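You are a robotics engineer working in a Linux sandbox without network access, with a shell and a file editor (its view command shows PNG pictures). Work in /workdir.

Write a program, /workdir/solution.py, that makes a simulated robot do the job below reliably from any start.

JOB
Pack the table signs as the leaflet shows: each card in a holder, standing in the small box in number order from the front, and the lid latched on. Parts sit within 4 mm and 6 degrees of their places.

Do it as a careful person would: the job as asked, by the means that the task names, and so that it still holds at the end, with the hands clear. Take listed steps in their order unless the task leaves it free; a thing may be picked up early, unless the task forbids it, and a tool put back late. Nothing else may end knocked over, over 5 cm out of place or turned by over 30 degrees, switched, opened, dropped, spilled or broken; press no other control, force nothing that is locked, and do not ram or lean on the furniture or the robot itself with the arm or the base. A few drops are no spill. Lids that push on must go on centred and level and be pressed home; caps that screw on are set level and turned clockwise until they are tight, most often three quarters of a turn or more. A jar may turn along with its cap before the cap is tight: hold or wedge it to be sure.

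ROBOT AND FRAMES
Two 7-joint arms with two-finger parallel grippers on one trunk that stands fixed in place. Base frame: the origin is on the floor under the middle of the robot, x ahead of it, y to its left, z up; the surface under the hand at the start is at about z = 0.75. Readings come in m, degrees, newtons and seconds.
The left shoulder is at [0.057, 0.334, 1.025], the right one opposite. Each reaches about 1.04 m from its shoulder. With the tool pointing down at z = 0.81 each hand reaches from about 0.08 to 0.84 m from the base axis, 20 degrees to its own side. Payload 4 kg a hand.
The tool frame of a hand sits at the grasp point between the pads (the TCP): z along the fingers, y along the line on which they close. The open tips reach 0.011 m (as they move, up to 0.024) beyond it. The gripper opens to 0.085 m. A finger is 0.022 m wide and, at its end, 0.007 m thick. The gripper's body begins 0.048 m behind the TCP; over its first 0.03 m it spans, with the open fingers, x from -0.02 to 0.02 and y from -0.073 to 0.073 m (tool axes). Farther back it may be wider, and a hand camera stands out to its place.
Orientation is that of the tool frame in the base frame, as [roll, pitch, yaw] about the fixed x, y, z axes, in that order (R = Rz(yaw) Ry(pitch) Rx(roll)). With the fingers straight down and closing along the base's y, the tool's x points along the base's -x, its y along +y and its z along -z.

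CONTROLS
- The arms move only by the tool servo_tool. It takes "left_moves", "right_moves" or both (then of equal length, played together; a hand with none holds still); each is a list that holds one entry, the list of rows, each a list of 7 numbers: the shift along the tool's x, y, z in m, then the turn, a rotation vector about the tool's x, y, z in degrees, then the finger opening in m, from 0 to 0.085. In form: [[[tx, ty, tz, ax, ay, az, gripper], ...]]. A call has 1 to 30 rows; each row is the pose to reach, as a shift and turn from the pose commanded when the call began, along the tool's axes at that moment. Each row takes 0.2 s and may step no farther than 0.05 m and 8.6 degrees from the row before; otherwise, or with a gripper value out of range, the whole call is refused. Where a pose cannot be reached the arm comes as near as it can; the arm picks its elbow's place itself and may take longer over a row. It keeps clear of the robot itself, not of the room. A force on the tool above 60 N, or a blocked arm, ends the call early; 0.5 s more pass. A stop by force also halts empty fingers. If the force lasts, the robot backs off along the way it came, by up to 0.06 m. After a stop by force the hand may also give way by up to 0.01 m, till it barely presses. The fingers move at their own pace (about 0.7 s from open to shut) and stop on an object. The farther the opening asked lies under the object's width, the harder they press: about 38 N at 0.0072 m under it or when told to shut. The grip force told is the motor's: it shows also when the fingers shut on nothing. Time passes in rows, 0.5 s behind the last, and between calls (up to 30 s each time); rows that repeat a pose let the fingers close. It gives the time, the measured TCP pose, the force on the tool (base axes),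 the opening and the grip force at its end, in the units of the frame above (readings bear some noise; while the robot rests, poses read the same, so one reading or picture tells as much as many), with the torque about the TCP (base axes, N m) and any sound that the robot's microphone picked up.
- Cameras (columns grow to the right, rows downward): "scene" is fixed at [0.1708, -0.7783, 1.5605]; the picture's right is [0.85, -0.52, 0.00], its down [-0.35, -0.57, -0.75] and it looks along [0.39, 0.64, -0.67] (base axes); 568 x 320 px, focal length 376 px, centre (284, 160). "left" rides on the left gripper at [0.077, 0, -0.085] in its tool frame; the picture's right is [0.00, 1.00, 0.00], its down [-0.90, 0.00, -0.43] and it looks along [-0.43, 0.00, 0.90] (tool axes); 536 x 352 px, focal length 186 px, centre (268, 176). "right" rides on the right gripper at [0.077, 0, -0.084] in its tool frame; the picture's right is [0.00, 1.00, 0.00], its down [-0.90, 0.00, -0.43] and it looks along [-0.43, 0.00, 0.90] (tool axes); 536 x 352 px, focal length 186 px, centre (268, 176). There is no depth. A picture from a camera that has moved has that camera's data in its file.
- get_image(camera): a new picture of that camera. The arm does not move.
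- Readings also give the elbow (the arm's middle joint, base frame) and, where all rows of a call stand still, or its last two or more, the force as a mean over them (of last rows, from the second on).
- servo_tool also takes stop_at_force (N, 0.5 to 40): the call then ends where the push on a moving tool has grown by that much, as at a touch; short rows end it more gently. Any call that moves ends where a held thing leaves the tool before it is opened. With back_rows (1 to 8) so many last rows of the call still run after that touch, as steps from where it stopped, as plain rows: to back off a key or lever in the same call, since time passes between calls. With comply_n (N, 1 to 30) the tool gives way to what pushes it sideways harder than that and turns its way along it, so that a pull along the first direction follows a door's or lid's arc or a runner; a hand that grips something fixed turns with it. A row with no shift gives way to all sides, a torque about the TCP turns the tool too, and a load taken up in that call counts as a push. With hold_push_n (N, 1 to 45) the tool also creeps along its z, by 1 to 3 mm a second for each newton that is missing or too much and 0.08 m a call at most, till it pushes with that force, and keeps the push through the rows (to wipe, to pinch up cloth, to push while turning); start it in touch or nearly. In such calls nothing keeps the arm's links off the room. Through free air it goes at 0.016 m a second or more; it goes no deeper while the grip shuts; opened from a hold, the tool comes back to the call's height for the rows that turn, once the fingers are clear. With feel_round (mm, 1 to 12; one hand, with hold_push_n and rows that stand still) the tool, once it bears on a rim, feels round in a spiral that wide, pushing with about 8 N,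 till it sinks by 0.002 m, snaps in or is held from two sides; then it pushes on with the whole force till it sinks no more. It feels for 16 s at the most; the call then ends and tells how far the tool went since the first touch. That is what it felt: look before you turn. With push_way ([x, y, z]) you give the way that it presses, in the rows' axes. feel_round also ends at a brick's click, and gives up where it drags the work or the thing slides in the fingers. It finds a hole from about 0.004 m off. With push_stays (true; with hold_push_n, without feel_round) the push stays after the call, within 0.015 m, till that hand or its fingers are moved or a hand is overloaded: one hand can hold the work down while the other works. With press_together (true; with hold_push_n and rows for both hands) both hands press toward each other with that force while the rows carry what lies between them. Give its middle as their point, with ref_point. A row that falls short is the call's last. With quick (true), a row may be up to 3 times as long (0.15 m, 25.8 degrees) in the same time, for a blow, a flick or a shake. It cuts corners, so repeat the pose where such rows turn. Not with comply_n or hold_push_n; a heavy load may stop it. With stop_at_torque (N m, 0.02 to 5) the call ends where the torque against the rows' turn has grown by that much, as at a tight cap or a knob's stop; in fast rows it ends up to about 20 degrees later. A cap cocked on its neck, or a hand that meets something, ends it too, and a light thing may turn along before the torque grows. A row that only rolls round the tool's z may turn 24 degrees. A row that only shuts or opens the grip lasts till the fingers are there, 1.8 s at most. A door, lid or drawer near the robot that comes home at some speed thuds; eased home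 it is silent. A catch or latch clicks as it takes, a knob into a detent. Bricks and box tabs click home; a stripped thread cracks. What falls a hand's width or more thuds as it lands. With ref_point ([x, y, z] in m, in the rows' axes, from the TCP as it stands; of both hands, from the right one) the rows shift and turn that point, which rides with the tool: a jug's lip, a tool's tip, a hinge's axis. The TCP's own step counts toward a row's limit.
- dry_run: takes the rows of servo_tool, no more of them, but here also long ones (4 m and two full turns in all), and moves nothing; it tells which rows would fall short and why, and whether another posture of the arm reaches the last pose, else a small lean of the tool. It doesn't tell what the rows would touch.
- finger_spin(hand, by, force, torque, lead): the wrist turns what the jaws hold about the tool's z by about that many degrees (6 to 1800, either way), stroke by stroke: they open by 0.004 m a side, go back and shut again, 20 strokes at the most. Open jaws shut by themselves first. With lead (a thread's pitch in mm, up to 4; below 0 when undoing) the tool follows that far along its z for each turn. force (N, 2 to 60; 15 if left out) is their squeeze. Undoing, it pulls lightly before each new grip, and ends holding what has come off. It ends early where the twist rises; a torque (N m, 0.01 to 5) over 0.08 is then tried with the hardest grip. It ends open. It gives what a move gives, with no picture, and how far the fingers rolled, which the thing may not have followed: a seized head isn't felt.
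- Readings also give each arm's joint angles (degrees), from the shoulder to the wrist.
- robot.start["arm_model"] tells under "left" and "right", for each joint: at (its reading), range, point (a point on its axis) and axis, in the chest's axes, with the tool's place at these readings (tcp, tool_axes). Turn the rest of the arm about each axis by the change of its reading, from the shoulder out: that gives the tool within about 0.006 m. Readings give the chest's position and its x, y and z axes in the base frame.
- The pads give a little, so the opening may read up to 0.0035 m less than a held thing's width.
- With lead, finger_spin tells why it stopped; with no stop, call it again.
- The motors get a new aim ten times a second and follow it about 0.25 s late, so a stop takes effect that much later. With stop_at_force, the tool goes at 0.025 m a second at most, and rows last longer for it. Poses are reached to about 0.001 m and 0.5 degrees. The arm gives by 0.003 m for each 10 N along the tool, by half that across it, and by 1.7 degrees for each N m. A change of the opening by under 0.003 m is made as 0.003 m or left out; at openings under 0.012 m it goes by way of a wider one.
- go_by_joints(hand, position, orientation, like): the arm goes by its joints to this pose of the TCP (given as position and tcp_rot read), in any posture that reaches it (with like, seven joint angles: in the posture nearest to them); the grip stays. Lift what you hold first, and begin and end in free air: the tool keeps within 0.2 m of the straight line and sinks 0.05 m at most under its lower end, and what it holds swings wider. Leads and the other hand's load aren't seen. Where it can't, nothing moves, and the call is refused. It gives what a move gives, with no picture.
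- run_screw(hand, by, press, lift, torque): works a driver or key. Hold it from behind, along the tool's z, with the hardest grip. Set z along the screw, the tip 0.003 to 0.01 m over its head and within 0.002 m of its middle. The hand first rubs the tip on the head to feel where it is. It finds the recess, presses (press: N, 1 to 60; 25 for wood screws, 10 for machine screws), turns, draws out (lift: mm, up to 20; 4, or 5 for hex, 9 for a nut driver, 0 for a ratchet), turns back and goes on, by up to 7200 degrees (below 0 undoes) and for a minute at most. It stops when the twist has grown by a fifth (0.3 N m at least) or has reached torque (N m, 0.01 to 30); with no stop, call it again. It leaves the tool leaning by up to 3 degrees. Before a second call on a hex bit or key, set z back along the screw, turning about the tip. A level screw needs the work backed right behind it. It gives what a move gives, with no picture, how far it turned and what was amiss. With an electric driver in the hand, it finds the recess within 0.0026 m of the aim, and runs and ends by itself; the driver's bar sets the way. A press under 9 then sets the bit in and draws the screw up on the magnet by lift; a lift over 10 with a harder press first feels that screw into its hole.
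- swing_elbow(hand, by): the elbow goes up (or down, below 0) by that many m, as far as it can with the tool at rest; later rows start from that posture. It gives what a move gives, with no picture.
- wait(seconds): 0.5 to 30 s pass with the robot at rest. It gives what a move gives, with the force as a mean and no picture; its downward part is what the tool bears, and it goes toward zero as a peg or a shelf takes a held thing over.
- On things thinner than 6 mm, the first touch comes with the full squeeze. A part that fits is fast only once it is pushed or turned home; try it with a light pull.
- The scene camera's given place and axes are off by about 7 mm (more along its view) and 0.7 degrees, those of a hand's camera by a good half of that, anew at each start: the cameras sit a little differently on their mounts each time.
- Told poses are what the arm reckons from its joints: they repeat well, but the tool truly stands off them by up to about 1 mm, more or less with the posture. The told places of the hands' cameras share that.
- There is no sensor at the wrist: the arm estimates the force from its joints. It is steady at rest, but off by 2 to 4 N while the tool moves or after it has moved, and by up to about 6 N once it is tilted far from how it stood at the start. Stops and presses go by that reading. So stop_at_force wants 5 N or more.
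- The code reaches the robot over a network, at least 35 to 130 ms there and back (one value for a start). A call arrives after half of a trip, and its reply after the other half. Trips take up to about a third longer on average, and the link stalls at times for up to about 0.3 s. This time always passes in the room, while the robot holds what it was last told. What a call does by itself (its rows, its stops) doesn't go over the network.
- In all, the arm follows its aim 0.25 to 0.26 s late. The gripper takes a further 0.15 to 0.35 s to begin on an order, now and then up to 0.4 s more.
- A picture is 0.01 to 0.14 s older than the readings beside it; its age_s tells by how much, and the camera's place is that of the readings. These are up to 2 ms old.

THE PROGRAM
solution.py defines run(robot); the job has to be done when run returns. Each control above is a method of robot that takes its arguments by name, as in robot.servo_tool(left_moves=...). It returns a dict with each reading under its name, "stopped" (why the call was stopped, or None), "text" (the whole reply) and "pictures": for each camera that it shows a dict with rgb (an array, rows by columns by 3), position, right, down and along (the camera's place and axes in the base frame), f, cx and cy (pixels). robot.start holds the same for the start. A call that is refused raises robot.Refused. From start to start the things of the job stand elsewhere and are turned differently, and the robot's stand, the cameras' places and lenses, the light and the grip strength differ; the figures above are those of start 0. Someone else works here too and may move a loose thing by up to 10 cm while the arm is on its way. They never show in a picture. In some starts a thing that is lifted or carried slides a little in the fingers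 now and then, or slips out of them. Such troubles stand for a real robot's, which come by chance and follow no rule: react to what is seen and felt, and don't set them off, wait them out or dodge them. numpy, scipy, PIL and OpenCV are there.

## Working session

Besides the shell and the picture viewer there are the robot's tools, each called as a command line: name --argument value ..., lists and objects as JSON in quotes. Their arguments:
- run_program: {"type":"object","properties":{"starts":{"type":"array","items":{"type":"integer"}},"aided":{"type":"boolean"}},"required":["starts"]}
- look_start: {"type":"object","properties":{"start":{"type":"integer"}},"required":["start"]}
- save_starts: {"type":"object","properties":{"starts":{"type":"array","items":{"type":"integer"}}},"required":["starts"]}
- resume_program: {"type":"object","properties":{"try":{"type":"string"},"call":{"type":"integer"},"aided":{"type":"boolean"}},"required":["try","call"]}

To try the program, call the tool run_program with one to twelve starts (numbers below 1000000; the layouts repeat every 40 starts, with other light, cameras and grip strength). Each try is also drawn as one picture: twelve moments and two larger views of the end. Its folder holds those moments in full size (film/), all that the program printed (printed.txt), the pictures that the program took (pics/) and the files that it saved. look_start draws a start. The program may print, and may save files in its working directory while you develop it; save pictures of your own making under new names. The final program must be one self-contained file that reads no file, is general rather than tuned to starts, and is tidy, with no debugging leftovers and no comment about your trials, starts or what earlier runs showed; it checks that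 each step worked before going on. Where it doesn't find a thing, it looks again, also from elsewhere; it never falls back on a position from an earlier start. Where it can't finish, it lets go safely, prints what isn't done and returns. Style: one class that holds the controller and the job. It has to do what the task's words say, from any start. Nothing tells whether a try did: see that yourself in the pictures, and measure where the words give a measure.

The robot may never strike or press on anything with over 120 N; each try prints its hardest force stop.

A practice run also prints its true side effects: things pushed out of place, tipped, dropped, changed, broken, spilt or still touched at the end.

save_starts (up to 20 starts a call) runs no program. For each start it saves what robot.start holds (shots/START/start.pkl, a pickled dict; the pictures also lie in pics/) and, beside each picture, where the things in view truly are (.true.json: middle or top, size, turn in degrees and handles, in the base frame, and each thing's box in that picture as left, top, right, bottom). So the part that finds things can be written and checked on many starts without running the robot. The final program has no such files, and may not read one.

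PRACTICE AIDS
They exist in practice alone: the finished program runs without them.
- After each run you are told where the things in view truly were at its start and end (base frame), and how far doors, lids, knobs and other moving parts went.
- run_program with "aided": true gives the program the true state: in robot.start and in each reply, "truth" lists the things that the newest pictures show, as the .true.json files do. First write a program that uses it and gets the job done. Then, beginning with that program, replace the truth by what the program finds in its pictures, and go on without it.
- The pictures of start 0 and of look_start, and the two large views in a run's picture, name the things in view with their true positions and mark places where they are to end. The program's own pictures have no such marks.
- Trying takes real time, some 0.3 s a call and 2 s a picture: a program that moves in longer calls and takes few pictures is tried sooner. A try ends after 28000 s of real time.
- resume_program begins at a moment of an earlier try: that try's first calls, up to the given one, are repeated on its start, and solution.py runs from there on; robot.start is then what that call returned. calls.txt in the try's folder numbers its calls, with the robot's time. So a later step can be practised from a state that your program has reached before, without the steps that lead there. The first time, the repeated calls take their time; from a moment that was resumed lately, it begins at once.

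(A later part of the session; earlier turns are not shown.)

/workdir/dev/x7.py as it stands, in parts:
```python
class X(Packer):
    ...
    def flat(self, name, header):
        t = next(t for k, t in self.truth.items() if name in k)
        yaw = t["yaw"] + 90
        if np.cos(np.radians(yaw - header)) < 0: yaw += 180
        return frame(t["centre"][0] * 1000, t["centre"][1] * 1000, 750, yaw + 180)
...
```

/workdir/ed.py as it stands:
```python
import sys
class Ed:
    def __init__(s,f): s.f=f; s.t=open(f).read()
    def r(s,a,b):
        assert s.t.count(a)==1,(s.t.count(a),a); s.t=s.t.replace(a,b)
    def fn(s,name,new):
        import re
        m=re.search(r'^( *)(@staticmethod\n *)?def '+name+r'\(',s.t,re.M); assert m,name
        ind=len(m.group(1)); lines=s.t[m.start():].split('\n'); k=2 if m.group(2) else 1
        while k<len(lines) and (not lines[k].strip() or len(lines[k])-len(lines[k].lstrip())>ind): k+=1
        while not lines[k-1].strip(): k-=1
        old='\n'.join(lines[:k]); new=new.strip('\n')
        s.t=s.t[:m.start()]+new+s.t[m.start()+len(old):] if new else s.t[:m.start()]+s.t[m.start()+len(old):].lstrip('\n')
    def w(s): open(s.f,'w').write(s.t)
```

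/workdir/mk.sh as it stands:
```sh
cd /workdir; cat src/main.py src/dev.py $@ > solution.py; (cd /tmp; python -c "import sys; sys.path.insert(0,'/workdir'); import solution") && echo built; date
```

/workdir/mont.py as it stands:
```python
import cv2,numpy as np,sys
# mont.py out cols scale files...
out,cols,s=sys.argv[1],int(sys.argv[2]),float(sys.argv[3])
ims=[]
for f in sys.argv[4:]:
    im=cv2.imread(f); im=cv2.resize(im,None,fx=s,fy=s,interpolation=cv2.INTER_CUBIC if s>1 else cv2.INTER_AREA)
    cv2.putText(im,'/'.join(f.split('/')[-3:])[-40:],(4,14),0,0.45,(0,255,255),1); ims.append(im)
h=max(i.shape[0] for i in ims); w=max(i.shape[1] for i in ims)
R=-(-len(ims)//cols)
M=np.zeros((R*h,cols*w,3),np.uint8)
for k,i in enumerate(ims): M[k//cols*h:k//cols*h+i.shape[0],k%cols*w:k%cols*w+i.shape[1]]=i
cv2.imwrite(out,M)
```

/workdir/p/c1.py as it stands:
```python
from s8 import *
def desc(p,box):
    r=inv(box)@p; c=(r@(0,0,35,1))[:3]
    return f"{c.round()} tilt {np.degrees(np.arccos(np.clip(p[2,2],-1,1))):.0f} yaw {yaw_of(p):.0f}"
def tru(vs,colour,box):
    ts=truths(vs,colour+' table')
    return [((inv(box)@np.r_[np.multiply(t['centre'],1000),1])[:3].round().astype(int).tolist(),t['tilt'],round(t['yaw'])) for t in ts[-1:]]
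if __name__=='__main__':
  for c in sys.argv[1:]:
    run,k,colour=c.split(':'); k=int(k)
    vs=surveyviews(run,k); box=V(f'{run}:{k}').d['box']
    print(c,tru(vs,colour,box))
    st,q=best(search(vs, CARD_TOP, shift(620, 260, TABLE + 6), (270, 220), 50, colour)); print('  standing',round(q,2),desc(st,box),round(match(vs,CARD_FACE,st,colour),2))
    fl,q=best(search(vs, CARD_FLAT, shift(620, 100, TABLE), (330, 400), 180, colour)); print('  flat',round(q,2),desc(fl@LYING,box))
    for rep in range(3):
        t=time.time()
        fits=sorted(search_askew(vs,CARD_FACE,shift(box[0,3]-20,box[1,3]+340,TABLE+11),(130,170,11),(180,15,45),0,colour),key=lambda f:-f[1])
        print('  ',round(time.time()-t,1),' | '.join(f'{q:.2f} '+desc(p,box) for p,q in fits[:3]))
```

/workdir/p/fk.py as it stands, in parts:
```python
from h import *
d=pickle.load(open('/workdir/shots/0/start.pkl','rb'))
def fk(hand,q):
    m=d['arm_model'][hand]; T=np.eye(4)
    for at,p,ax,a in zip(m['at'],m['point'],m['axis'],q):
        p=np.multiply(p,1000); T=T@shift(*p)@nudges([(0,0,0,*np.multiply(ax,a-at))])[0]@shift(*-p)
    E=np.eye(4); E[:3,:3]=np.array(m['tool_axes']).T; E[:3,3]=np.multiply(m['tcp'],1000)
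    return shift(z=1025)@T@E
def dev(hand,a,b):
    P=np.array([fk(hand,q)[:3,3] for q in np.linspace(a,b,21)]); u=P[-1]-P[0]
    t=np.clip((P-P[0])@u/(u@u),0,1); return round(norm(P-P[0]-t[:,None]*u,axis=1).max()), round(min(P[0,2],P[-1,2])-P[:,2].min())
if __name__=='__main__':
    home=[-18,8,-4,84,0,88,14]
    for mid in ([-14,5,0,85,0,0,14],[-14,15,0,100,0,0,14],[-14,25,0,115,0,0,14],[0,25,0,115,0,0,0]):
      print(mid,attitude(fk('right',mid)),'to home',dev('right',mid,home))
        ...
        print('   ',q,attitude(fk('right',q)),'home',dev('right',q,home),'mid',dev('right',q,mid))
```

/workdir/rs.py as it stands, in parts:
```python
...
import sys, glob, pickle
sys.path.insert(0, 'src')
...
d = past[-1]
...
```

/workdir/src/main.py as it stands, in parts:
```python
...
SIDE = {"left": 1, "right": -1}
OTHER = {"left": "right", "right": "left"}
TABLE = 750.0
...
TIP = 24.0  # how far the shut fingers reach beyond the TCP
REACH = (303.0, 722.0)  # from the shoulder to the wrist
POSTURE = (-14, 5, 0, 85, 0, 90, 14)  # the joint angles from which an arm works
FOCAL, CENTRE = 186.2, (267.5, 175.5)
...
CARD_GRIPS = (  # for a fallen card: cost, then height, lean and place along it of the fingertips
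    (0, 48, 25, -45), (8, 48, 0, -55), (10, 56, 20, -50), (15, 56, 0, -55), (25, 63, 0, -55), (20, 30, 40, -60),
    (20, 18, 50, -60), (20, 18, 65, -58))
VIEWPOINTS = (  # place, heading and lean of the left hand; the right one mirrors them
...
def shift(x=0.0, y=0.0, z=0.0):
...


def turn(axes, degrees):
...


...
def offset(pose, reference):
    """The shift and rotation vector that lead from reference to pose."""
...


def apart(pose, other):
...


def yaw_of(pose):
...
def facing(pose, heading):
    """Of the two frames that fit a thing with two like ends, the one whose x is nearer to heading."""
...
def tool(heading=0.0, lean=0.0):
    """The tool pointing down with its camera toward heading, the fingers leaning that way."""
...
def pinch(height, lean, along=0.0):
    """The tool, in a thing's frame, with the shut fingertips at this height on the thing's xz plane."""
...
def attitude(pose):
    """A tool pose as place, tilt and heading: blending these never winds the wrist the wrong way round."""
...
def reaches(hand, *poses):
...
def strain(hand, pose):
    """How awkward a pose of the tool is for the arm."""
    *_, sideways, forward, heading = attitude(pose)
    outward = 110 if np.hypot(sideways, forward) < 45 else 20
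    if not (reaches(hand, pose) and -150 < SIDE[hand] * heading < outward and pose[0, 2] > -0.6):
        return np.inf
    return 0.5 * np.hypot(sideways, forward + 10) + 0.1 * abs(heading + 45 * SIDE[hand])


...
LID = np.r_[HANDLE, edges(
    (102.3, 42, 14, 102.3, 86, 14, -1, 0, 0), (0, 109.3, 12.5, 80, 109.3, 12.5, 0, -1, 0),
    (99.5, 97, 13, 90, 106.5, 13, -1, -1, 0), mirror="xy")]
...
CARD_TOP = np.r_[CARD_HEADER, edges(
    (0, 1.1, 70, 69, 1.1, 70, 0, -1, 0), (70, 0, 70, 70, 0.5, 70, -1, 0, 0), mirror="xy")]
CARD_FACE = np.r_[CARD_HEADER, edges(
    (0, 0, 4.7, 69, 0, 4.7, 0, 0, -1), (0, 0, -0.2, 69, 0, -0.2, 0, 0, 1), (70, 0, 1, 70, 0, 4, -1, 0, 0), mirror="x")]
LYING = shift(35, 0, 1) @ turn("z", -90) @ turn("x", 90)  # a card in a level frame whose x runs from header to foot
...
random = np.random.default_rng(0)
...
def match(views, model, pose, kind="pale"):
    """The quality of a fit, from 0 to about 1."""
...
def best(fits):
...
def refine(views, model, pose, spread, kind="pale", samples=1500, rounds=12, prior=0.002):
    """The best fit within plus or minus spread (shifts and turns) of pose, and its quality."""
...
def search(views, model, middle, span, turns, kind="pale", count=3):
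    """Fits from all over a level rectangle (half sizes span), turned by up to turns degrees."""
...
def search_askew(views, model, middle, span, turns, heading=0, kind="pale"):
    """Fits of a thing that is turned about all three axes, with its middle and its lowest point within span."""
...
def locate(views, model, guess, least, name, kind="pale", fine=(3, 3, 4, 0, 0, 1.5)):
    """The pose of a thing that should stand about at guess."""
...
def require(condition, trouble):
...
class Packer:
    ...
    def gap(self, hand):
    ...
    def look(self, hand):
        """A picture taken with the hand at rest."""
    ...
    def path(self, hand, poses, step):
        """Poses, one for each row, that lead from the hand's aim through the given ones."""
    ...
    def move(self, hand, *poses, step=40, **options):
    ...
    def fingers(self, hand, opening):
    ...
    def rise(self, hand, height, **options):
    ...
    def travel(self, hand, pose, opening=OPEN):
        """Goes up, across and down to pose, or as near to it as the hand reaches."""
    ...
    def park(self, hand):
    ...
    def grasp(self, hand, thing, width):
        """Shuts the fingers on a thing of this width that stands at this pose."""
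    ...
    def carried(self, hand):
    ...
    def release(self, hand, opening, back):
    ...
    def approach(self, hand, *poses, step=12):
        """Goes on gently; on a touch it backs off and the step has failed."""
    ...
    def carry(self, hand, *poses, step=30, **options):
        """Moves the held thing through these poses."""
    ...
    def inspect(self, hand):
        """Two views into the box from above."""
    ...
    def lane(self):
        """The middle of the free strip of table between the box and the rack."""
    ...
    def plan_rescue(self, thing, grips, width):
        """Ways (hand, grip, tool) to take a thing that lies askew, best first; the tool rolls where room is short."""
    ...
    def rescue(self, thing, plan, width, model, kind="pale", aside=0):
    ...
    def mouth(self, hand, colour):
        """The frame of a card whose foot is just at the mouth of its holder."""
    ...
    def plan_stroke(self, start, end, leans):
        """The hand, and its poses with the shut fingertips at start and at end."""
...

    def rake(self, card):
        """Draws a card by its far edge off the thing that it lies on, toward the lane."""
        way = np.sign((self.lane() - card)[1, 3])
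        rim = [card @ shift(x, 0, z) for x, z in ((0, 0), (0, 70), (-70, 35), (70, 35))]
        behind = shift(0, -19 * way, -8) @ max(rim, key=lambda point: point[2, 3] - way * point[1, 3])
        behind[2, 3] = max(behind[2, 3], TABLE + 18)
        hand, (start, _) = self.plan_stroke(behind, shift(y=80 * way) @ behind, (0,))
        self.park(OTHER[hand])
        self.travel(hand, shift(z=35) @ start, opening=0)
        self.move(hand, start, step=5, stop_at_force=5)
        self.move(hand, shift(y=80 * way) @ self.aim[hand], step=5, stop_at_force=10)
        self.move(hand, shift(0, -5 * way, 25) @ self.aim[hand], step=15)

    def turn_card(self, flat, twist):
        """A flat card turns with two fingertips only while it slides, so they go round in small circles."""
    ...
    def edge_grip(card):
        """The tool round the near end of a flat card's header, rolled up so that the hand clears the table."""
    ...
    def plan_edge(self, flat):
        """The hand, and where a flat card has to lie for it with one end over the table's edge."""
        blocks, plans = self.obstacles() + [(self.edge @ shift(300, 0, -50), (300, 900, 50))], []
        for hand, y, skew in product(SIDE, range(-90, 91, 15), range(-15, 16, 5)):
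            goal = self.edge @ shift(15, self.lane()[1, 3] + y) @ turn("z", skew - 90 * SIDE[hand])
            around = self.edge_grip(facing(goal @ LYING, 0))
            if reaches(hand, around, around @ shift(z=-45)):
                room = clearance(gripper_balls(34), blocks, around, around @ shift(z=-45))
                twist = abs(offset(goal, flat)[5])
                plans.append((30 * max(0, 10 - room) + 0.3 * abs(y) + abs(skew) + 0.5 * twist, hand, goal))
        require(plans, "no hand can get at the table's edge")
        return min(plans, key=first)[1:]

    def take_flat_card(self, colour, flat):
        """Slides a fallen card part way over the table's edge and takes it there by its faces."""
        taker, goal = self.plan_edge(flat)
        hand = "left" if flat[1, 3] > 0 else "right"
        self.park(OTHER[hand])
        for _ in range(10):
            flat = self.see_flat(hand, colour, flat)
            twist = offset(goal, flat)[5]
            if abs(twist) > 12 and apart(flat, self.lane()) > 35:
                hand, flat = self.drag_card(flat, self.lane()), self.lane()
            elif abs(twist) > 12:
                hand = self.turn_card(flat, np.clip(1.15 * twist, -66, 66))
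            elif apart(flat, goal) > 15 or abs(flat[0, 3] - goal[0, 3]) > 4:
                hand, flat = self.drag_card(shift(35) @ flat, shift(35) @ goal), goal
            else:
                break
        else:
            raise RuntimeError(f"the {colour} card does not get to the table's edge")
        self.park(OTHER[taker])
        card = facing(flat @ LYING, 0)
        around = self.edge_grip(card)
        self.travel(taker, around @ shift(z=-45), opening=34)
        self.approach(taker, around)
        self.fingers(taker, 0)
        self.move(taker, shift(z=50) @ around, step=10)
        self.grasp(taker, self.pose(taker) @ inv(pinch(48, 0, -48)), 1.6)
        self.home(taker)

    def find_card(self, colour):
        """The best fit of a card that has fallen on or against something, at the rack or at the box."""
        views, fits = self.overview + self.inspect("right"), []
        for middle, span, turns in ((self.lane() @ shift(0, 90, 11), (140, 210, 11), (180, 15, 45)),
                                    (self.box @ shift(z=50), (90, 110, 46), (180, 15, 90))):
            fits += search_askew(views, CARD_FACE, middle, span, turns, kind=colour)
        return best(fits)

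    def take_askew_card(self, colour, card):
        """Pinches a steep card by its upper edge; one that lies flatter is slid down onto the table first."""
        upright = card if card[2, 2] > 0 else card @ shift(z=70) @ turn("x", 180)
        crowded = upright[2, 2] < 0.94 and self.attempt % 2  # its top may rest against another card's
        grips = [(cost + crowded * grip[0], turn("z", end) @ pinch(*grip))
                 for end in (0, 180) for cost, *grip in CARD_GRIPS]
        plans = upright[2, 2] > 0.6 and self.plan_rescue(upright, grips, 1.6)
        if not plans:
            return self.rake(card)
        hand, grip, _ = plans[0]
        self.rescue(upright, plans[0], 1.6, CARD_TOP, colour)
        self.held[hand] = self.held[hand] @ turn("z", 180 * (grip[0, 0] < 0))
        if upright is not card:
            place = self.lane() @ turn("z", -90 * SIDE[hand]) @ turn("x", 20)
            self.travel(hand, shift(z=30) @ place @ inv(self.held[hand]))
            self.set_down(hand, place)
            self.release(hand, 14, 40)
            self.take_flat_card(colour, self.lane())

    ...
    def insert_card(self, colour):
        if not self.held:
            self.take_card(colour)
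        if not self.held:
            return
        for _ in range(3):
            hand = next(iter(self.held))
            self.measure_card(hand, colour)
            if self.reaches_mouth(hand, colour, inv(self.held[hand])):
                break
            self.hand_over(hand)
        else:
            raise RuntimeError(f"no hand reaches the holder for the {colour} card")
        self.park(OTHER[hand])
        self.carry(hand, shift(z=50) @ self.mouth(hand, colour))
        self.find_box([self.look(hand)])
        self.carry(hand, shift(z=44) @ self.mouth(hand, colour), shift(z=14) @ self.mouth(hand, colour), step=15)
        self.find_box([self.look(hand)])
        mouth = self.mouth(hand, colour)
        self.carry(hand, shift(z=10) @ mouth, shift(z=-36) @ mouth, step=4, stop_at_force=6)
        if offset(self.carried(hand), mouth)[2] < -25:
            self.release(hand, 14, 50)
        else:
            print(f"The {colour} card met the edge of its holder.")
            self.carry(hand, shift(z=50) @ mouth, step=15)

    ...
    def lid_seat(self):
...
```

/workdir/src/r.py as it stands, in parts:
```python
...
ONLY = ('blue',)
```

```bash
cd /workdir && (cd p; python -c "
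from fk import *
for P in ([5,8,0,92,0,55,-5],[0,8,0,92,0,55,0],[0,6,0,90,0,60,0]): print(P,attitude(fk('left',P)))
"); cat > /tmp/e1.py <<'E'
import sys; sys.path.insert(0,'/workdir')
from ed import Ed
e=Ed('/workdir/src/main.py')
e.r('POSTURE = (-14, 5, 0, 85, 0, 90, 14)','POSTURE = (0, 8, 0, 92, 0, 55, 0)')
e.r('''    (20, 18, 50, -60), (20, 18, 65, -58))''','''    (20, 18, 50, -60), (20, 18, 65, -58), (20, 54, 45, -54), (30, 52, 70, -54), (30, 50, 90, -54), (30, 35, 90, -54))''')
e.r('''    outward = 110 if np.hypot(sideways, forward) < 45 else 20
    if not (reaches(hand, pose) and -150 < SIDE[hand] * heading < outward and pose[0, 2] > -0.6):''','''    outward = 110 if np.hypot(sideways, forward) < 45 else 20
    if not (reaches(hand, pose) and -150 < SIDE[hand] * heading < outward and pose[0, 2] > -0.6 and pose[2, 2] < -0.3):''')
e.r('''        card = facing(flat @ LYING, 0)
        around = self.edge_grip(card)
''','''        around = self.edge_grip(facing(goal @ LYING, 0))
        around[1, 3] = self.edge_grip(facing(flat @ LYING, 0))[1, 3]
''')
e.r('''        self.grasp(taker, self.pose(taker) @ inv(pinch(48, 0, -48)), 1.6)
''','''        self.grasp(taker, self.pose(taker) @ inv(pinch(48, 0, -48)), 1.6)
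        self.move(taker, shift(20, 0, 110) @ around, shift(110, 0, 200) @ around, step=25)
''')
e.r('''(self.box @ shift(z=50), (90, 110, 46), (180, 15, 90))):''','''(self.box @ shift(z=50), (90, 110, 46), (180, 15, 90)),
                                    (self.box @ shift(z=25), (70, 70, 22), (180, 60, 90))):''')
e.fn('take_askew_card','''    def lay_down(self, hand):
        """Stands the held card in the lane so that it leans away from the table's edge, and lets it fall flat."""
        pose = self.lane() @ shift(-40) @ turn("y", 20) @ tool(-90 * SIDE[hand], 25)
        corners = pose @ self.held[hand] @ np.array(list(product((-70, 70), (0,), (0, 70), (1,)))).T
        pose = shift(*(pose[:2, 3] - corners[:2].mean(1)), TABLE - corners[2].min()) @ pose
        self.rise(hand, 1010)
        self.move(hand, shift(z=1010 - pose[2, 3]) @ pose, shift(z=30) @ pose)
        self.move(hand, shift(z=-10) @ self.aim[hand] @ inv(shift(z=30) @ pose) @ pose, step=5, stop_at_force=6)
        self.release(hand, 14, 40)

    def take_askew_card(self, colour, card):
        """Pinches a card by a raised edge; one that lies low and flat is drawn down onto the table."""
        crowded = card[2, 2] < 0.94 and self.attempt % 2  # its top may rest against another card's
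        grips = [(cost + crowded * grip[0] + flip / 6,
                  shift(z=35) @ turn("xz", (flip, end)) @ shift(z=-35) @ pinch(*grip))
                 for flip, end, (cost, *grip) in product((0, 180), (0, 180), CARD_GRIPS)]
        plans = (abs(card[2, 1]) < 0.8 or card[2, 3] > TABLE + 60) and self.plan_rescue(card, grips, 1.6)
        if not plans:
            return self.rake(card)
        hand, grip, _ = plans[0]
        self.rescue(card, plans[0], 1.6, CARD_TOP if card[2, 2] > 0.6 else CARD_FACE, colour)
        self.held[hand] = self.held[hand] @ turn("z", 180 * (grip[0, 0] < 0))
        if grip[2, 2] > -0.4:
            self.lay_down(hand)
''')
e.r('''self.move(hand, shift(z=-10) @ self.aim[hand] @ inv(shift(z=30) @ pose) @ pose, step=5, stop_at_force=6)''','''self.move(hand, shift(z=-40) @ self.aim[hand], step=5, stop_at_force=6)''')
e.r('''        self.carry(hand, shift(z=50) @ self.mouth(hand, colour))
''','''        self.carry(hand, *(shift(*self.box[:2, 1] * y, 50) @ self.mouth(hand, colour) for y in (180, 0)))
''')
e.fn('rake','''    def rake(self, card):
        """Draws a card by its far edge off the thing that it lies on, toward the lane."""
        way = (self.lane() - card @ shift(z=35))[:2, 3]
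        way /= norm(way)
        rim = [card @ shift(x, 0, z) for x, z in ((0, 0), (0, 70), (-70, 35), (70, 35))]
        behind = shift(*-19 * way, -8) @ max(rim, key=lambda point: point[2, 3] - way @ point[:2, 3])
        behind[2, 3] = max(behind[2, 3], TABLE + 18)
        hand, (start, _) = self.plan_stroke(behind, shift(*60 * way) @ behind, (0,))
        self.park(OTHER[hand])
        self.travel(hand, shift(z=35) @ start, opening=0)
        self.move(hand, start, step=5, stop_at_force=5)
        self.move(hand, shift(*70 * way) @ self.aim[hand], step=5, stop_at_force=10)
        self.move(hand, shift(*-5 * way, 25) @ self.aim[hand], step=15)
''')
e.w()
E
python /tmp/e1.py; cat p/c2.py; awk 'length>120' src/main.py
```

```text
[5, 8, 0, 92, 0, 55, -5] [ 556.9  285.1 1106.7   -2.2  -24.9   -0. ]
[0, 8, 0, 92, 0, 55, 0] [ 558.9  328.6 1106.7   -0.   -25.    -0. ]
[0, 6, 0, 90, 0, 60, 0] [ 542.5  328.6 1127.9   -0.   -24.    -0. ]
from c1 import *
class P(Packer):
    def __init__(s, run, k):
        s.vs=[V(f'{run}:{k-1}'),V(f'{run}:{k}')]
        s.overview=surveyviews(run,k); s.box=s.vs[1].d['box']
        s.edge,_=refine(s.overview, EDGE, shift(450, 0, TABLE), (170, 0, 0, 0, 0, 3), "bright", samples=4000)
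        s.headroom=0; s.aim={"left":shift(440,490,1010)@tool(-30,10),"right":shift(550,-200,950)@tool(90,22)}; s.cards={}; s.held={}; s.slots=dict(s.vs[0].d['slots']); s.holders=[]
        for colour in BAYS:
            card, quality = best(search(s.overview, CARD_TOP, shift(620, 260, TABLE + 6), (270, 220), 50, colour))
            if quality > 0.27: s.cards[colour] = card
    def inspect(s,hand): return s.vs
if __name__=='__main__':
  for c in sys.argv[1:]:
    run,k,colour=c.split(':'); p=P(run,int(k)); card,q=p.find_card(colour); p.cards.pop(colour,None)
    print(c,tru(p.overview+p.vs,colour,p.box),round(q,2),desc(card,p.box),{k:desc(v,p.box) for k,v in p.cards.items()})
    upright = card if card[2, 2] > 0 else card @ shift(z=70) @ turn("x", 180)
    for cost,*g in CARD_GRIPS:
        pl=p.plan_rescue(upright,[(cost,turn('z',e)@pinch(*g)) for e in (0,180)],1.6)
        if pl:
            h,grip,a=pl[0]; b=p.obstacles()
            print('  ',cost,g,h,attitude(a),'strain',round(strain(h,a)),'room',round(clearance(gripper_balls(15.6),b,*[a@shift(z=-z) for z in range(0,61,10)]),1),round(clearance(gripper_balls(1.6),b,a),1))
    pl=p.plan_rescue(upright,[(cost,turn('z',e)@pinch(*g)) for e in (0,180) for cost,*g in CARD_GRIPS],1.6)
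    if pl: print('   best',pl[0][0],attitude(pl[0][2]))
```

```bash
cd /workdir/p && cat > c3.py <<'E'
from c2 import *
class Q(P):
    def rake(s,card): print('   rake')
    def rescue(s,card,plan,*a): print('   rescue',plan[0],attitude(plan[2]),'tips',(plan[1]@(0,0,TIP,1))[:3],'g22',plan[1][2,2].round(2)); s.held[plan[0]]=np.eye(4)
    def lay_down(s,h): print('   lay down')
for c in sys.argv[1:]:
    run,k,colour=c.split(':'); p=Q(run,int(k)); p.attempt=1; card,q=p.find_card(colour); p.cards.pop(colour,None)
    print(c,tru(p.overview+p.vs,colour,p.box),round(q,2),desc(card,p.box))
    p.take_askew_card(colour,card)
E
time python c3.py 067_start9:36:red 067_start23:57:red 067_start22:78:green 067_start24:36:red 067_start25:60:yellow
```

```text
067_start9:36:red [([-17, -19, 70], 90, 8)] 0.6 [-23. -18.  82.] tilt 91 yaw 9
   rescue right [ 506.8 -237.8  900.5   31.8   23.2  -75.6] tips [-58.   0.  18.] g22 -0.42
067_start23:57:red [([-20, 22, 76], 57, -122)] 0.53 [-20.  22.  77.] tilt 58 yaw 57
   rescue left [574.6  33.7 877.2 -21.7 -12.1 -85. ] tips [58. -0. 18.] g22 -0.42
067_start22:78:green [([19, 29, 88], 95, -128)] 0.75 [20. 29. 88.] tilt 94 yaw 52
   rake
067_start24:36:red [([-78, 55, 96], 90, -56)] 0.81 [-78.  56.  97.] tilt 89 yaw -56
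   rescue left [ 541.2  -48.4  851.4   69.6   -0.5 -106.1] tips [-60.   0.  18.] g22 -0.64
067_start25:60:yellow [([-33, 34, 84], 93, -58)] 0.78 [-33.  34.  86.] tilt 92 yaw -58
   rescue left [ 524.7  -87.9  859.    58.3    9.3 -128.1] tips [-58.   0.  18.] g22 -0.42
real	1m27.468s
user	1m27.772s
sys	0m2.403s
```

```bash
cd /workdir && cat > /tmp/e1.py <<'E'
import sys; sys.path.insert(0,'/workdir')
from ed import Ed
e=Ed('/workdir/src/main.py')
e.r('''            fits += search_askew(views, CARD_FACE, middle, span, turns, kind=colour)
        return best(fits)''','''            fits += search_askew(views, CARD_FACE, middle, span, turns, kind=colour)
        return refine(views, CARD_FACE, best(fits)[0], (25, 2, 2, 3, 3, 3), colour, samples=8000, rounds=20)''')
e.w()
E
python /tmp/e1.py; cd p; python c3.py 067_start9:36:red 067_start9:42:red 067_start23:57:red; cd ..; cat > src/x11.py <<'E'
class X(Dev):
    def steps(self): return [s for s in super().steps() if s[1] == self.card_seated and s[3] in ONLY]
    def take_flat_card(self, colour, flat): print("FLAT", flat[:2, 3]); raise KeyboardInterrupt
    def survey(self):
        self.n = getattr(self, "n", 0) + 1
        if self.n > 4: raise KeyboardInterrupt
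        super().survey()
E
python rs.py 067_start9 120 red; sh mk.sh src/r.py src/x11.py
```

```text
067_start9:36:red [([-17, -19, 70], 90, 8)] 0.69 [-18. -18.  71.] tilt 90 yaw 7
   rescue right [ 515.8 -235.7  891.6   29.    22.9  -76.1] tips [-58.   0.  18.] g22 -0.42
067_start9:42:red [([-16, -19, 70], 90, 8)] 0.66 [-17. -18.  71.] tilt 90 yaw 7
   rescue right [ 515.7 -235.9  890.9   28.9   22.7  -75.9] tips [-58.   0.  18.] g22 -0.42
067_start23:57:red [([-20, 22, 76], 57, -122)] 0.62 [-19.  22.  77.] tilt 58 yaw 59
   rescue left [573.1  33.4 879.4 -19.8 -11.3 -84.5] tips [58. -0. 18.] g22 -0.42
insert_card 120 ['blue', 'red', 'yellow', 'green'] [] ['yellow', 'green', 'blue']
built
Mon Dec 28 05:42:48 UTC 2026
```

resume_program --try "067_start9" --call 120 --aided true

```text
start 9: the program ran to its end; ended at 408 s after 74 calls; force stops 0; side effects: none; picture: runs/068_start9/film.png
truly, at the start (base frame, m): small clear box middle [0.571, -0.218, 0.797], turned -82.0 degrees; lid with the black handle middle [0.566, -0.489, 0.769], turned -72.0 degrees; acrylic sign holder middle [0.463, 0.025, 0.781], turned -84.0 degrees; red table card middle [0.685, 0.228, 0.791], turned -15.0 degrees; acrylic sign holder middle [0.541, 0.034, 0.781], turned -103.0 degrees; yellow table card middle [0.669, 0.17, 0.791], turned -15.0 degrees; acrylic sign holder middle [0.622, 0.016, 0.781], turned -95.0 degrees; green table card middle [0.693, 0.257, 0.791], turned -15.0 degrees; acrylic sign holder middle [0.785, -0.019, 0.781], turned -82.0 degrees; blue table card middle [0.676, 0.195, 0.791], turned -15.0 degrees; left latch of the small box middle [0.556, -0.105, 0.81], turned to 158.0 degrees (shut 0.0, open 158.0); right latch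 of the small box middle [0.586, -0.33, 0.81], turned to 158.0 degrees (shut 0.0, open 158.0); marker pack middle [0.515, 0.335, 0.759], turned -3.0 degrees; card rack middle [0.681, 0.211, 0.76], turned -15.0 degrees
truly, at the end (base frame, m): small clear box middle [0.571, -0.218, 0.797], turned -82.0 degrees; lid with the black handle middle [0.566, -0.489, 0.769], turned -72.0 degrees; acrylic sign holder middle [0.551, -0.22, 0.785], turned -82.0 degrees; red table card middle [0.555, -0.238, 0.82], turned 8.0 degrees; acrylic sign holder middle [0.632, -0.21, 0.785], turned -82.0 degrees; yellow table card middle [0.669, 0.171, 0.791], turned -16.0 degrees; acrylic sign holder middle [0.51, -0.226, 0.785], turned -82.0 degrees; green table card middle [0.694, 0.258, 0.791], turned -16.0 degrees; acrylic sign holder middle [0.59, -0.215, 0.785], turned -82.0 degrees; blue table card middle [0.678, 0.201, 0.791], turned -16.0 degrees; right latch of the small box middle [0.586, -0.33, 0.81], turned to 157.9 degrees (shut 0.0, open 158.0); left latch of the small box middle [0.556, -0.105, 0.81], turned to 157.9 degrees (shut 0.0, open 158.0); brown kit box left front ear middle [0.467, 0.491, 0.751], turned to -0.0 degrees (shut 90.0, open 0.0); brown kit box left side middle [0.467, 0.613, 0.751], turned to 0.0 degrees (shut 90.0, open 0.0); brown kit box front wall middle [0.59, 0.49, 0.751], turned to -0.0 degrees (shut 90.0, open 0.0); brown kit box wall top middle [0.59, 0.46, 0.751], turned to -0.0 degrees (shut 90.0, open 0.0)
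truly, parts that move: left latch of the small box turns from 0 (shut) to 158 (open) degrees: 158 at the start, 157.9 to 158 on the way, 157.9 at the end; right latch of the small box turns from 0 (shut) to 158 (open) degrees: 158 at the start, 157.9 to 158 on the way, 157.9 at the end; brown kit box inner wall turns from 90 (shut) to 0 (open) degrees: -0 at the start, -0 to -0 on the way, -0 at the end; brown kit box left front ear turns from 90 (shut) to 0 (open) degrees: -0 at the start, -0 to -0 on the way, -0 at the end; brown kit box wall top turns from 90 (shut) to 0 (open) degrees: -0 at the start, -0 to -0 on the way, -0 at the end; brown kit box front wall turns from 90 (shut) to 0 (open) degrees: -0 at the start, -0 to -0 on the way, -0 at the end; brown kit box left side turns from 90 (shut) to 0 (open) degrees: 0 at the start, 0 to 0 on the way, 0 at the end; brown kit box right front ear turns from 90 (shut) to 0 (open) degrees: -0 at the start, -0 to -0 on the way, -0 at the end
  (call 130, picture 0)
  askew 0.71 [-18, -17, 72] 90 true [([-17, -18, 70], 90)] call 143 picture 6
  rescue [-17.8 -13.3  71.7] [89.9 61.9  7.5] left [ 517.6 -242.6  890.2   28.1   -0.1  -82.4] call 143 picture 6
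Trouble: what has fallen is not where it was seen.
  (call 146, picture 7)
  askew 0.69 [-18, -17, 71] 90 true [([-17, -18, 70], 90)] call 159 picture 13
  rescue [-18.  -13.3  71.2] [89.8 61.8  7.6] right [ 515.4 -236.   891.2   29.    22.8  -75.8] call 159 picture 13
Trouble: what has fallen is not where it was seen.
  (call 162, picture 14)
  askew 0.66 [-17, -18, 71] 90 true [([-17, -18, 70], 90)] call 175 picture 20
  rescue [-17.5 -13.5  71.3] [90.1 61.9  7.7] left [ 517.6 -242.7  890.1   28.1    0.   -82.3] call 175 picture 20
Trouble: what has fallen is not where it was seen.
  (call 178, picture 21)
  askew 0.70 [-18, -17, 72] 90 true [([-17, -18, 70], 90)] call 191 picture 27
  rescue [-17.9 -13.3  71.7] [90.1 61.8  7.5] right [ 515.6 -236.   891.8   29.1   23.   -76.2] call 191 picture 27
Trouble: what has fallen is not where it was seen.
t 407.8 calls 194 pictures 28
```

```bash
cd /workdir && python rs.py 067_start24 120 red; sh mk.sh src/r.py src/x11.py
```

```text
insert_card 120 ['blue', 'red', 'yellow', 'green'] [] ['yellow', 'green', 'blue']
built
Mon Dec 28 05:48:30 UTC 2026
```

resume_program --try "067_start24" --call 120 --aided true

```text
start 24: the program ran to its end; ended at 488 s after 102 calls; force stops 0; side effects: none; picture: runs/069_start24/film.png
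truly, at the start (base frame, m): small clear box middle [0.662, -0.168, 0.797], turned -88.0 degrees; lid with the black handle middle [0.674, -0.471, 0.769], turned 37.0 degrees; acrylic sign holder middle [0.557, 0.044, 0.781], turned -74.0 degrees; red table card middle [0.681, 0.223, 0.791], turned -11.0 degrees; acrylic sign holder middle [0.645, 0.044, 0.781], turned -81.0 degrees; yellow table card middle [0.67, 0.164, 0.791], turned -11.0 degrees; acrylic sign holder middle [0.727, 0.045, 0.781], turned -87.0 degrees; green table card middle [0.687, 0.253, 0.791], turned -11.0 degrees; acrylic sign holder middle [0.812, 0.036, 0.781], turned -85.0 degrees; blue table card middle [0.675, 0.19, 0.791], turned -11.0 degrees; right latch of the small box middle [0.666, -0.281, 0.81], turned to 158.0 degrees (shut 0.0, open 158.0); left latch of the small box middle [0.658, -0.054, 0.81], turned to 158.0 degrees (shut 0.0, open 158.0)
truly, at the end (base frame, m): small clear box middle [0.662, -0.168, 0.797], turned -88.0 degrees; lid with the black handle middle [0.674, -0.471, 0.769], turned 37.0 degrees; acrylic sign holder middle [0.642, -0.167, 0.785], turned -88.0 degrees; red table card middle [0.585, -0.117, 0.846], turned -58.0 degrees; acrylic sign holder middle [0.724, -0.166, 0.785], turned -89.0 degrees; yellow table card middle [0.669, 0.167, 0.791], turned -12.0 degrees; acrylic sign holder middle [0.6, -0.17, 0.785], turned -88.0 degrees; green table card middle [0.688, 0.257, 0.791], turned -12.0 degrees; acrylic sign holder middle [0.683, -0.166, 0.785], turned -88.0 degrees; blue table card middle [0.676, 0.198, 0.791], turned -12.0 degrees; left latch of the small box middle [0.658, -0.054, 0.81], turned to 157.6 degrees (shut 0.0, open 158.0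); right latch of the small box middle [0.666, -0.281, 0.81], turned to 157.6 degrees (shut 0.0, open 158.0); card rack middle [0.679, 0.211, 0.76], turned -12.0 degrees; marker pack middle [0.615, 0.335, 0.759], turned -3.0 degrees
truly, parts that move: right latch of the small box turns from 0 (shut) to 158 (open) degrees: 158 at the start, 157.6 to 158 on the way, 157.6 at the end; left latch of the small box turns from 0 (shut) to 158 (open) degrees: 158 at the start, 157.6 to 158 on the way, 157.6 at the end; brown kit box left front ear turns from 90 (shut) to 0 (open) degrees: -0 at the start, -0 to -0 on the way, -0 at the end; brown kit box inner wall turns from 90 (shut) to 0 (open) degrees: -0 at the start, -0 to -0 on the way, -0 at the end; brown kit box wall top turns from 90 (shut) to 0 (open) degrees: -0 at the start, -0 to -0 on the way, -0 at the end; brown kit box front wall turns from 90 (shut) to 0 (open) degrees: -0 at the start, -0 to -0 on the way, -0 at the end; brown kit box left side turns from 90 (shut) to 0 (open) degrees: 0 at the start, 0 to 0 on the way, 0 at the end
  (call 130, picture 0)
  askew 0.79 [-78, 56, 97] 90 true [([-78, 55, 97], 90)] call 143 picture 6
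  rescue [-74.3  58.1  97.4] [ 89.5  -0.  -56.4] left [523.5 -87.2 851.6  69.6  -0.3 -81.2] call 143 picture 6
Trouble: the left hand did not get a proper grip.
  (call 151, picture 7)
  askew 0.82 [-77, 55, 97] 89 true [([-76, 55, 97], 90)] call 165 picture 13
  rescue [-73.1  56.8  97.4] [ 89.4   0.1 -58.1] left [ 544.6  -47.7  851.3   69.6   -0.6 -107.8] call 165 picture 13
Trouble: the left hand did not get a proper grip.
  (call 173, picture 14)
  askew 0.80 [-75, 53, 98] 90 true [([-75, 54, 97], 90)] call 191 picture 20
  rescue [-71.8  55.3  98. ] [ 90.    0.1 -57.4] left [524.8 -89.6 852.   70.    0.1 -57.4] call 191 picture 20
Trouble: the left hand did not get a proper grip.
  (call 199, picture 21)
  MISS survey left [-6.9  0.9 -4.2  0.3  1.5 -0.2] [ 505.  350. 1060.   -0.  -22.   -0.] [ 20.   2.  24. 107.  -3.  48.   5.] call 202
  askew 0.80 [-76, 54, 97] 90 true [([-76, 53, 96], 90)] call 214 picture 27
  rescue [-72.4  55.7  96.5] [ 90.    0.1 -58.5] left [ 545.8  -48.2  851.2   69.9    0.1 -108.5] call 214 picture 27
Trouble: the left hand did not get a proper grip.
t 488.4 calls 222 pictures 28
```

```bash
cd /workdir && grep "shut" runs/069_start24/log.txt; python mont.py v/a.png 2 1.0 runs/069_start24/v_007*.png runs/069_start24/v_014*.png
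```

```text
    shut left 5.5 call 149
    shut left 4.3 call 171
    shut left 3.9 call 197
    shut left 3.9 call 220
```

```bash
cd /workdir && cat > /tmp/e1.py <<'E'
import sys; sys.path.insert(0,'/workdir')
from ed import Ed
e=Ed('/workdir/src/main.py')
e.r('''    def grasp(self, hand, thing, width):
        """Shuts the fingers on a thing of this width that stands at this pose."""
        self.fingers(hand, 0)
        if abs(self.gap(hand) - width) > 0.6 + 0.1 * width:''','''    def grasp(self, hand, thing, width, slack=0):
        """Shuts the fingers on a thing of this width that stands at this pose; one that is cocked reads wider."""
        self.fingers(hand, 0)
        if not 0.9 * width - 0.6 < self.gap(hand) < 1.1 * width + 0.6 + slack:''')
e.fn('rescue','''    def rescue(self, thing, plan, width, model=None, aside=0):
        hand, grip, around = plan
        self.park(OTHER[hand])
        self.travel(hand, around @ shift(z=-70))
        if model is not None:
            _, quality = refine([self.look(hand)], model, thing, (4, 4, 3, 2, 2, 2))
            require(quality > 0.25, "what has fallen is not where it was seen")
        self.fingers(hand, width + 14)
        self.approach(hand, around @ shift(z=-45), around)
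        self.grasp(hand, around @ inv(grip), width, slack=abs(offset(around, thing @ grip)[3]) / 6)
        self.move(hand, *(shift(0, aside, z) @ self.aim[hand] for z in (20, 110)), step=15)
''')
e.r('''self.rescue(card, plans[0], 1.6, CARD_TOP if card[2, 2] > 0.6 else CARD_FACE, colour)''','''self.rescue(card, plans[0], 1.6)''')
e.r('''self.rescue(holder, plan, width, model, aside=aside)''','''self.rescue(holder, plan, width, model, aside)''')
e.w()
E
python /tmp/e1.py; python rs.py 067_start9 120 red; sh mk.sh src/r.py src/x11.py
```

```text
insert_card 120 ['blue', 'red', 'yellow', 'green'] [] ['yellow', 'green', 'blue']
built
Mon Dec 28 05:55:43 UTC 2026
```

resume_program --try "067_start9" --call 120 --aided true

```text
start 9: the program ran to its end; ended at 303 s after 50 calls; force stops 0; side effects: none; picture: runs/070_start9/film.png
truly, at the start (base frame, m): small clear box middle [0.571, -0.218, 0.797], turned -82.0 degrees; lid with the black handle middle [0.566, -0.489, 0.769], turned -72.0 degrees; acrylic sign holder middle [0.463, 0.025, 0.781], turned -84.0 degrees; red table card middle [0.685, 0.228, 0.791], turned -15.0 degrees; acrylic sign holder middle [0.541, 0.034, 0.781], turned -103.0 degrees; yellow table card middle [0.669, 0.17, 0.791], turned -15.0 degrees; acrylic sign holder middle [0.622, 0.016, 0.781], turned -95.0 degrees; green table card middle [0.693, 0.257, 0.791], turned -15.0 degrees; acrylic sign holder middle [0.785, -0.019, 0.781], turned -82.0 degrees; blue table card middle [0.676, 0.195, 0.791], turned -15.0 degrees; left latch of the small box middle [0.556, -0.105, 0.81], turned to 158.0 degrees (shut 0.0, open 158.0); right latch of the small box middle [0.586, -0.33, 0.81], turned to 158.0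 degrees (shut 0.0, open 158.0); marker pack middle [0.515, 0.335, 0.759], turned -3.0 degrees; card rack middle [0.681, 0.211, 0.76], turned -15.0 degrees
truly, at the end (base frame, m): small clear box middle [0.571, -0.218, 0.797], turned -82.0 degrees; lid with the black handle middle [0.566, -0.489, 0.769], turned -72.0 degrees; acrylic sign holder middle [0.55, -0.22, 0.785], turned -82.0 degrees; red table card middle [0.563, 0.038, 0.751], turned -140.0 degrees; acrylic sign holder middle [0.632, -0.21, 0.785], turned -82.0 degrees; yellow table card middle [0.669, 0.171, 0.791], turned -16.0 degrees; acrylic sign holder middle [0.51, -0.226, 0.785], turned -82.0 degrees; green table card middle [0.694, 0.258, 0.791], turned -16.0 degrees; acrylic sign holder middle [0.59, -0.215, 0.785], turned -82.0 degrees; blue table card middle [0.678, 0.201, 0.791], turned -16.0 degrees; right latch of the small box middle [0.586, -0.33, 0.81], turned to 157.9 degrees (shut 0.0, open 158.0); left latch of the small box middle [0.556, -0.105, 0.81], turned to 157.9 degrees (shut 0.0, open 158.0); brown kit box left front ear middle [0.467, 0.491, 0.751], turned to -0.0 degrees (shut 90.0, open 0.0); brown kit box left side middle [0.467, 0.613, 0.751], turned to 0.0 degrees (shut 90.0, open 0.0); table sign leaflet middle [0.797, -0.399, 0.895], turned -90.0 degrees; brown kit box front wall middle [0.59, 0.49, 0.751], turned to -0.0 degrees (shut 90.0, open 0.0)
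truly, parts that move: left latch of the small box turns from 0 (shut) to 158 (open) degrees: 158 at the start, 157.9 to 158 on the way, 157.9 at the end; right latch of the small box turns from 0 (shut) to 158 (open) degrees: 158 at the start, 157.9 to 158 on the way, 157.9 at the end; brown kit box inner wall turns from 90 (shut) to 0 (open) degrees: -0 at the start, -0 to -0 on the way, -0 at the end; brown kit box wall top turns from 90 (shut) to 0 (open) degrees: -0 at the start, -0 to -0 on the way, -0 at the end; brown kit box left front ear turns from 90 (shut) to 0 (open) degrees: -0 at the start, -0 to -0 on the way, -0 at the end; brown kit box left side turns from 90 (shut) to 0 (open) degrees: 0 at the start, 0 to 0 on the way, 0 at the end; brown kit box front wall turns from 90 (shut) to 0 (open) degrees: -0 at the start, -0 to -0 on the way, -0 at the end
  (call 130, picture 0)
  askew 0.71 [-18, -17, 72] 90 true [([-17, -18, 70], 90)] call 143 picture 6
  rescue [-17.6 -13.4  72.2] [90.2 61.9  7.6] left [ 517.4 -242.6  890.7   28.1    0.1  -82.5] call 143 picture 6
  (call 157, picture 8)
FLAT [562.1  38.5]
t 302.8 calls 170 pictures 14
```

```bash
cd /workdir && python rs.py 067_start24 120 red; sh mk.sh src/r.py src/x11.py
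```

```text
insert_card 120 ['blue', 'red', 'yellow', 'green'] [] ['yellow', 'green', 'blue']
built
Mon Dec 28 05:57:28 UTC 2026
```

resume_program --try "067_start24" --call 120 --aided true

```text
start 24: the program ran to its end; ended at 315 s after 46 calls; force stops 0; side effects: none; picture: runs/071_start24/film.png
truly, at the start (base frame, m): small clear box middle [0.662, -0.168, 0.797], turned -88.0 degrees; lid with the black handle middle [0.674, -0.471, 0.769], turned 37.0 degrees; acrylic sign holder middle [0.557, 0.044, 0.781], turned -74.0 degrees; red table card middle [0.681, 0.223, 0.791], turned -11.0 degrees; acrylic sign holder middle [0.645, 0.044, 0.781], turned -81.0 degrees; yellow table card middle [0.67, 0.164, 0.791], turned -11.0 degrees; acrylic sign holder middle [0.727, 0.045, 0.781], turned -87.0 degrees; green table card middle [0.687, 0.253, 0.791], turned -11.0 degrees; acrylic sign holder middle [0.812, 0.036, 0.781], turned -85.0 degrees; blue table card middle [0.675, 0.19, 0.791], turned -11.0 degrees; right latch of the small box middle [0.666, -0.281, 0.81], turned to 158.0 degrees (shut 0.0, open 158.0); left latch of the small box middle [0.658, -0.054, 0.81], turned to 158.0 degrees (shut 0.0, open 158.0)
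truly, at the end (base frame, m): small clear box middle [0.662, -0.167, 0.797], turned -88.0 degrees; lid with the black handle middle [0.674, -0.471, 0.769], turned 37.0 degrees; acrylic sign holder middle [0.642, -0.167, 0.785], turned -88.0 degrees; red table card middle [0.601, -0.17, 0.793], turned -87.0 degrees; acrylic sign holder middle [0.724, -0.166, 0.785], turned -88.0 degrees; yellow table card middle [0.669, 0.167, 0.791], turned -12.0 degrees; acrylic sign holder middle [0.601, -0.17, 0.785], turned -87.0 degrees; green table card middle [0.688, 0.257, 0.791], turned -12.0 degrees; acrylic sign holder middle [0.682, -0.166, 0.785], turned -88.0 degrees; blue table card middle [0.676, 0.198, 0.791], turned -12.0 degrees; brown kit box left front ear middle [0.567, 0.491, 0.751], turned to -0.0 degrees (shut 90.0, open 0.0); brown kit box left side middle [0.567, 0.613, 0.751], turned to 0.0 degrees (shut 90.0, open 0.0); marker pack middle [0.615, 0.335, 0.759], turned -3.0 degrees; brown kit box front wall middle [0.69, 0.49, 0.751], turned to -0.0 degrees (shut 90.0, open 0.0); brown kit box wall top middle [0.69, 0.46, 0.751], turned to -0.0 degrees (shut 90.0, open 0.0); brown kit box inner wall middle [0.69, 0.431, 0.751], turned to -0.0 degrees (shut 90.0, open 0.0)
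truly, parts that move: right latch of the small box turns from 0 (shut) to 158 (open) degrees: 158 at the start, 157.7 to 158 on the way, 157.7 at the end; left latch of the small box turns from 0 (shut) to 158 (open) degrees: 158 at the start, 157.7 to 158 on the way, 157.7 at the end; brown kit box inner wall turns from 90 (shut) to 0 (open) degrees: -0 at the start, -0 to -0 on the way, -0 at the end; brown kit box left front ear turns from 90 (shut) to 0 (open) degrees: -0 at the start, -0 to -0 on the way, -0 at the end; brown kit box wall top turns from 90 (shut) to 0 (open) degrees: -0 at the start, -0 to -0 on the way, -0 at the end; brown kit box left side turns from 90 (shut) to 0 (open) degrees: 0 at the start, 0 to 0 on the way, 0 at the end; brown kit box front wall turns from 90 (shut) to 0 (open) degrees: -0 at the start, -0 to -0 on the way, -0 at the end
  (call 130, picture 0)
  askew 0.79 [-78, 56, 97] 90 true [([-79, 55, 97], 90)] call 143 picture 6
  rescue [-74.8  57.9  96.9] [ 90.    0.2 -56.3] left [523.7 -87.3 851.2  69.9   0.2 -81.4] call 143 picture 6
The signs are packed and the lid is latched.
t 314.8 calls 166 pictures 11
```

```bash
cd /workdir && cat > /tmp/e1.py <<'E'
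import sys; sys.path.insert(0,'/workdir')
from ed import Ed
e=Ed('/workdir/src/main.py')
e.r('''                    del self.held[hand]
                    raise''','''                    del self.held[hand]
                    self.headroom = 45
                    raise''')
e.r('''                if not self.held and done(*what):
                    return True
                act(*what)
                if not self.held and done(*what):
                    return True
                lost = not self.held
''','''                if self.held or not done(*what):
                    act(*what)
                    lost = not self.held
                    if self.held or not done(*what):
                        continue
                self.headroom = 0
                return True
''')
e.fn('take_lid','''    def find_lid(self):
        """The lid, flat on the table or else askew on or against the box."""
        fits = search(self.overview, LID, shift(600, -380, TABLE), (250, 300), 90)
        if best(fits)[1] < 0.6:
            views = self.overview + self.inspect("right")
            fits += search_askew(views, LID, self.box @ shift(0, -30, 70), (70, 100, 30), (25, 25, 90))
            fits += search_askew(views, LID, self.box @ shift(0, -170), (110, 70, 3), (45, 45, 90))
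        lid, quality = best(fits)
        require(quality > 0.4, "the lid is not to be seen")
        return lid

    def take_lid(self):
        guess = facing(self.find_lid(), 30)
        over = shift(z=45) @ self.lid_seat()
        lean = next((lean for lean in (0, 8, 16) if reaches("right", over @ pinch(11, lean))), 24)
        grip = pinch(11 + lean / 6, lean)
        self.travel("right", guess @ shift(z=110) @ grip)
        lid = locate([self.look("right")], LID, guess, 0.5, "lid")
        require(apart(lid, guess) < 15, "the lid has been moved")
        self.fingers("right", 40)
        self.approach("right", lid @ shift(z=45) @ grip, lid @ grip, step=15)
        self.grasp("right", lid, 15.6)
        aside = shift(-30, -25) @ lid
        self.carry("right", shift(z=12) @ lid, shift(z=25) @ aside, shift(z=135) @ aside, step=20)
        self.carry("right", shift(*aside[:2, 3], TABLE + 135) @ turn("z", yaw_of(self.lid_seat())))
''')
e.w()
E
python /tmp/e1.py; cat src/x9.py; cat > src/x12.py <<'E'
class X(Dev):
    """Drops the lid once, somewhere on its way."""
    dropped = False
    def steps(self): return list(super().steps())[8:]
    def missing(self): return 0
    def play(self, paths, pressing=False, **options):
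        hand = "right"
        if hand in self.held and hand in paths and not self.dropped and not options and not pressing:
            if not hasattr(self, "left"): self.left = np.random.default_rng(int(self.box[0, 3] / 7)).uniform(130, 470)
            rows = paths[hand]
            for k, (a, b) in enumerate(zip([self.aim[hand]] + rows, rows)):
                self.left -= apart(a, b)
                if self.left < 0:
                    self.dropped = True
                    super().play({hand: rows[:k + 1]})
                    at = self.carried(hand)
                    self.release(hand, 24, 2)
                    self.headroom = 45
                    self.travel(hand, shift(at[0, 3] - 40, at[1, 3], 1040) @ tool(30, 20))
                    self.look(hand)
                    rel = lambda p: (inv(self.box) @ p)[:3].round().tolist()
                    print("DROP", rel(at[:, 3]), "call", self.calls, "picture", self.count, [(rel(np.r_[np.multiply(t["centre"], 1000), 1]), t["tilt"], round(t["yaw"])) for t in self.state["truth"] if "lid with" in t["name"]])
                    raise RuntimeError("dropped")
        return super().play(paths, pressing, **options)
    def find_lid(self):
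        lid = super().find_lid()
        print("  lid", (inv(self.box) @ lid @ (0, 0, 19, 1))[:3], round(np.degrees(np.arccos(lid[2, 2]))), round(yaw_of(lid)), round(match(self.overview, LID, lid), 2), "call", self.calls, "picture", self.count)
        return lid
ATTEMPTS = 4
E
sh mk.sh src/x12.py; cat > p/sum.py <<'E'
"""sum.py RUN: short report of a batch from its folders."""
import sys,glob
for d in sorted(glob.glob(f'/workdir/runs/{sys.argv[1]}_*'),key=lambda d:int(d.split('start')[1])):
    print('==',d.split('/')[-1]); print(open(d+'/printed.txt').read().strip())
E
```

```text
class X(Dev):
    def steps(self): return list(super().steps())[8:]
built
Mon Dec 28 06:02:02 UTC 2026
```

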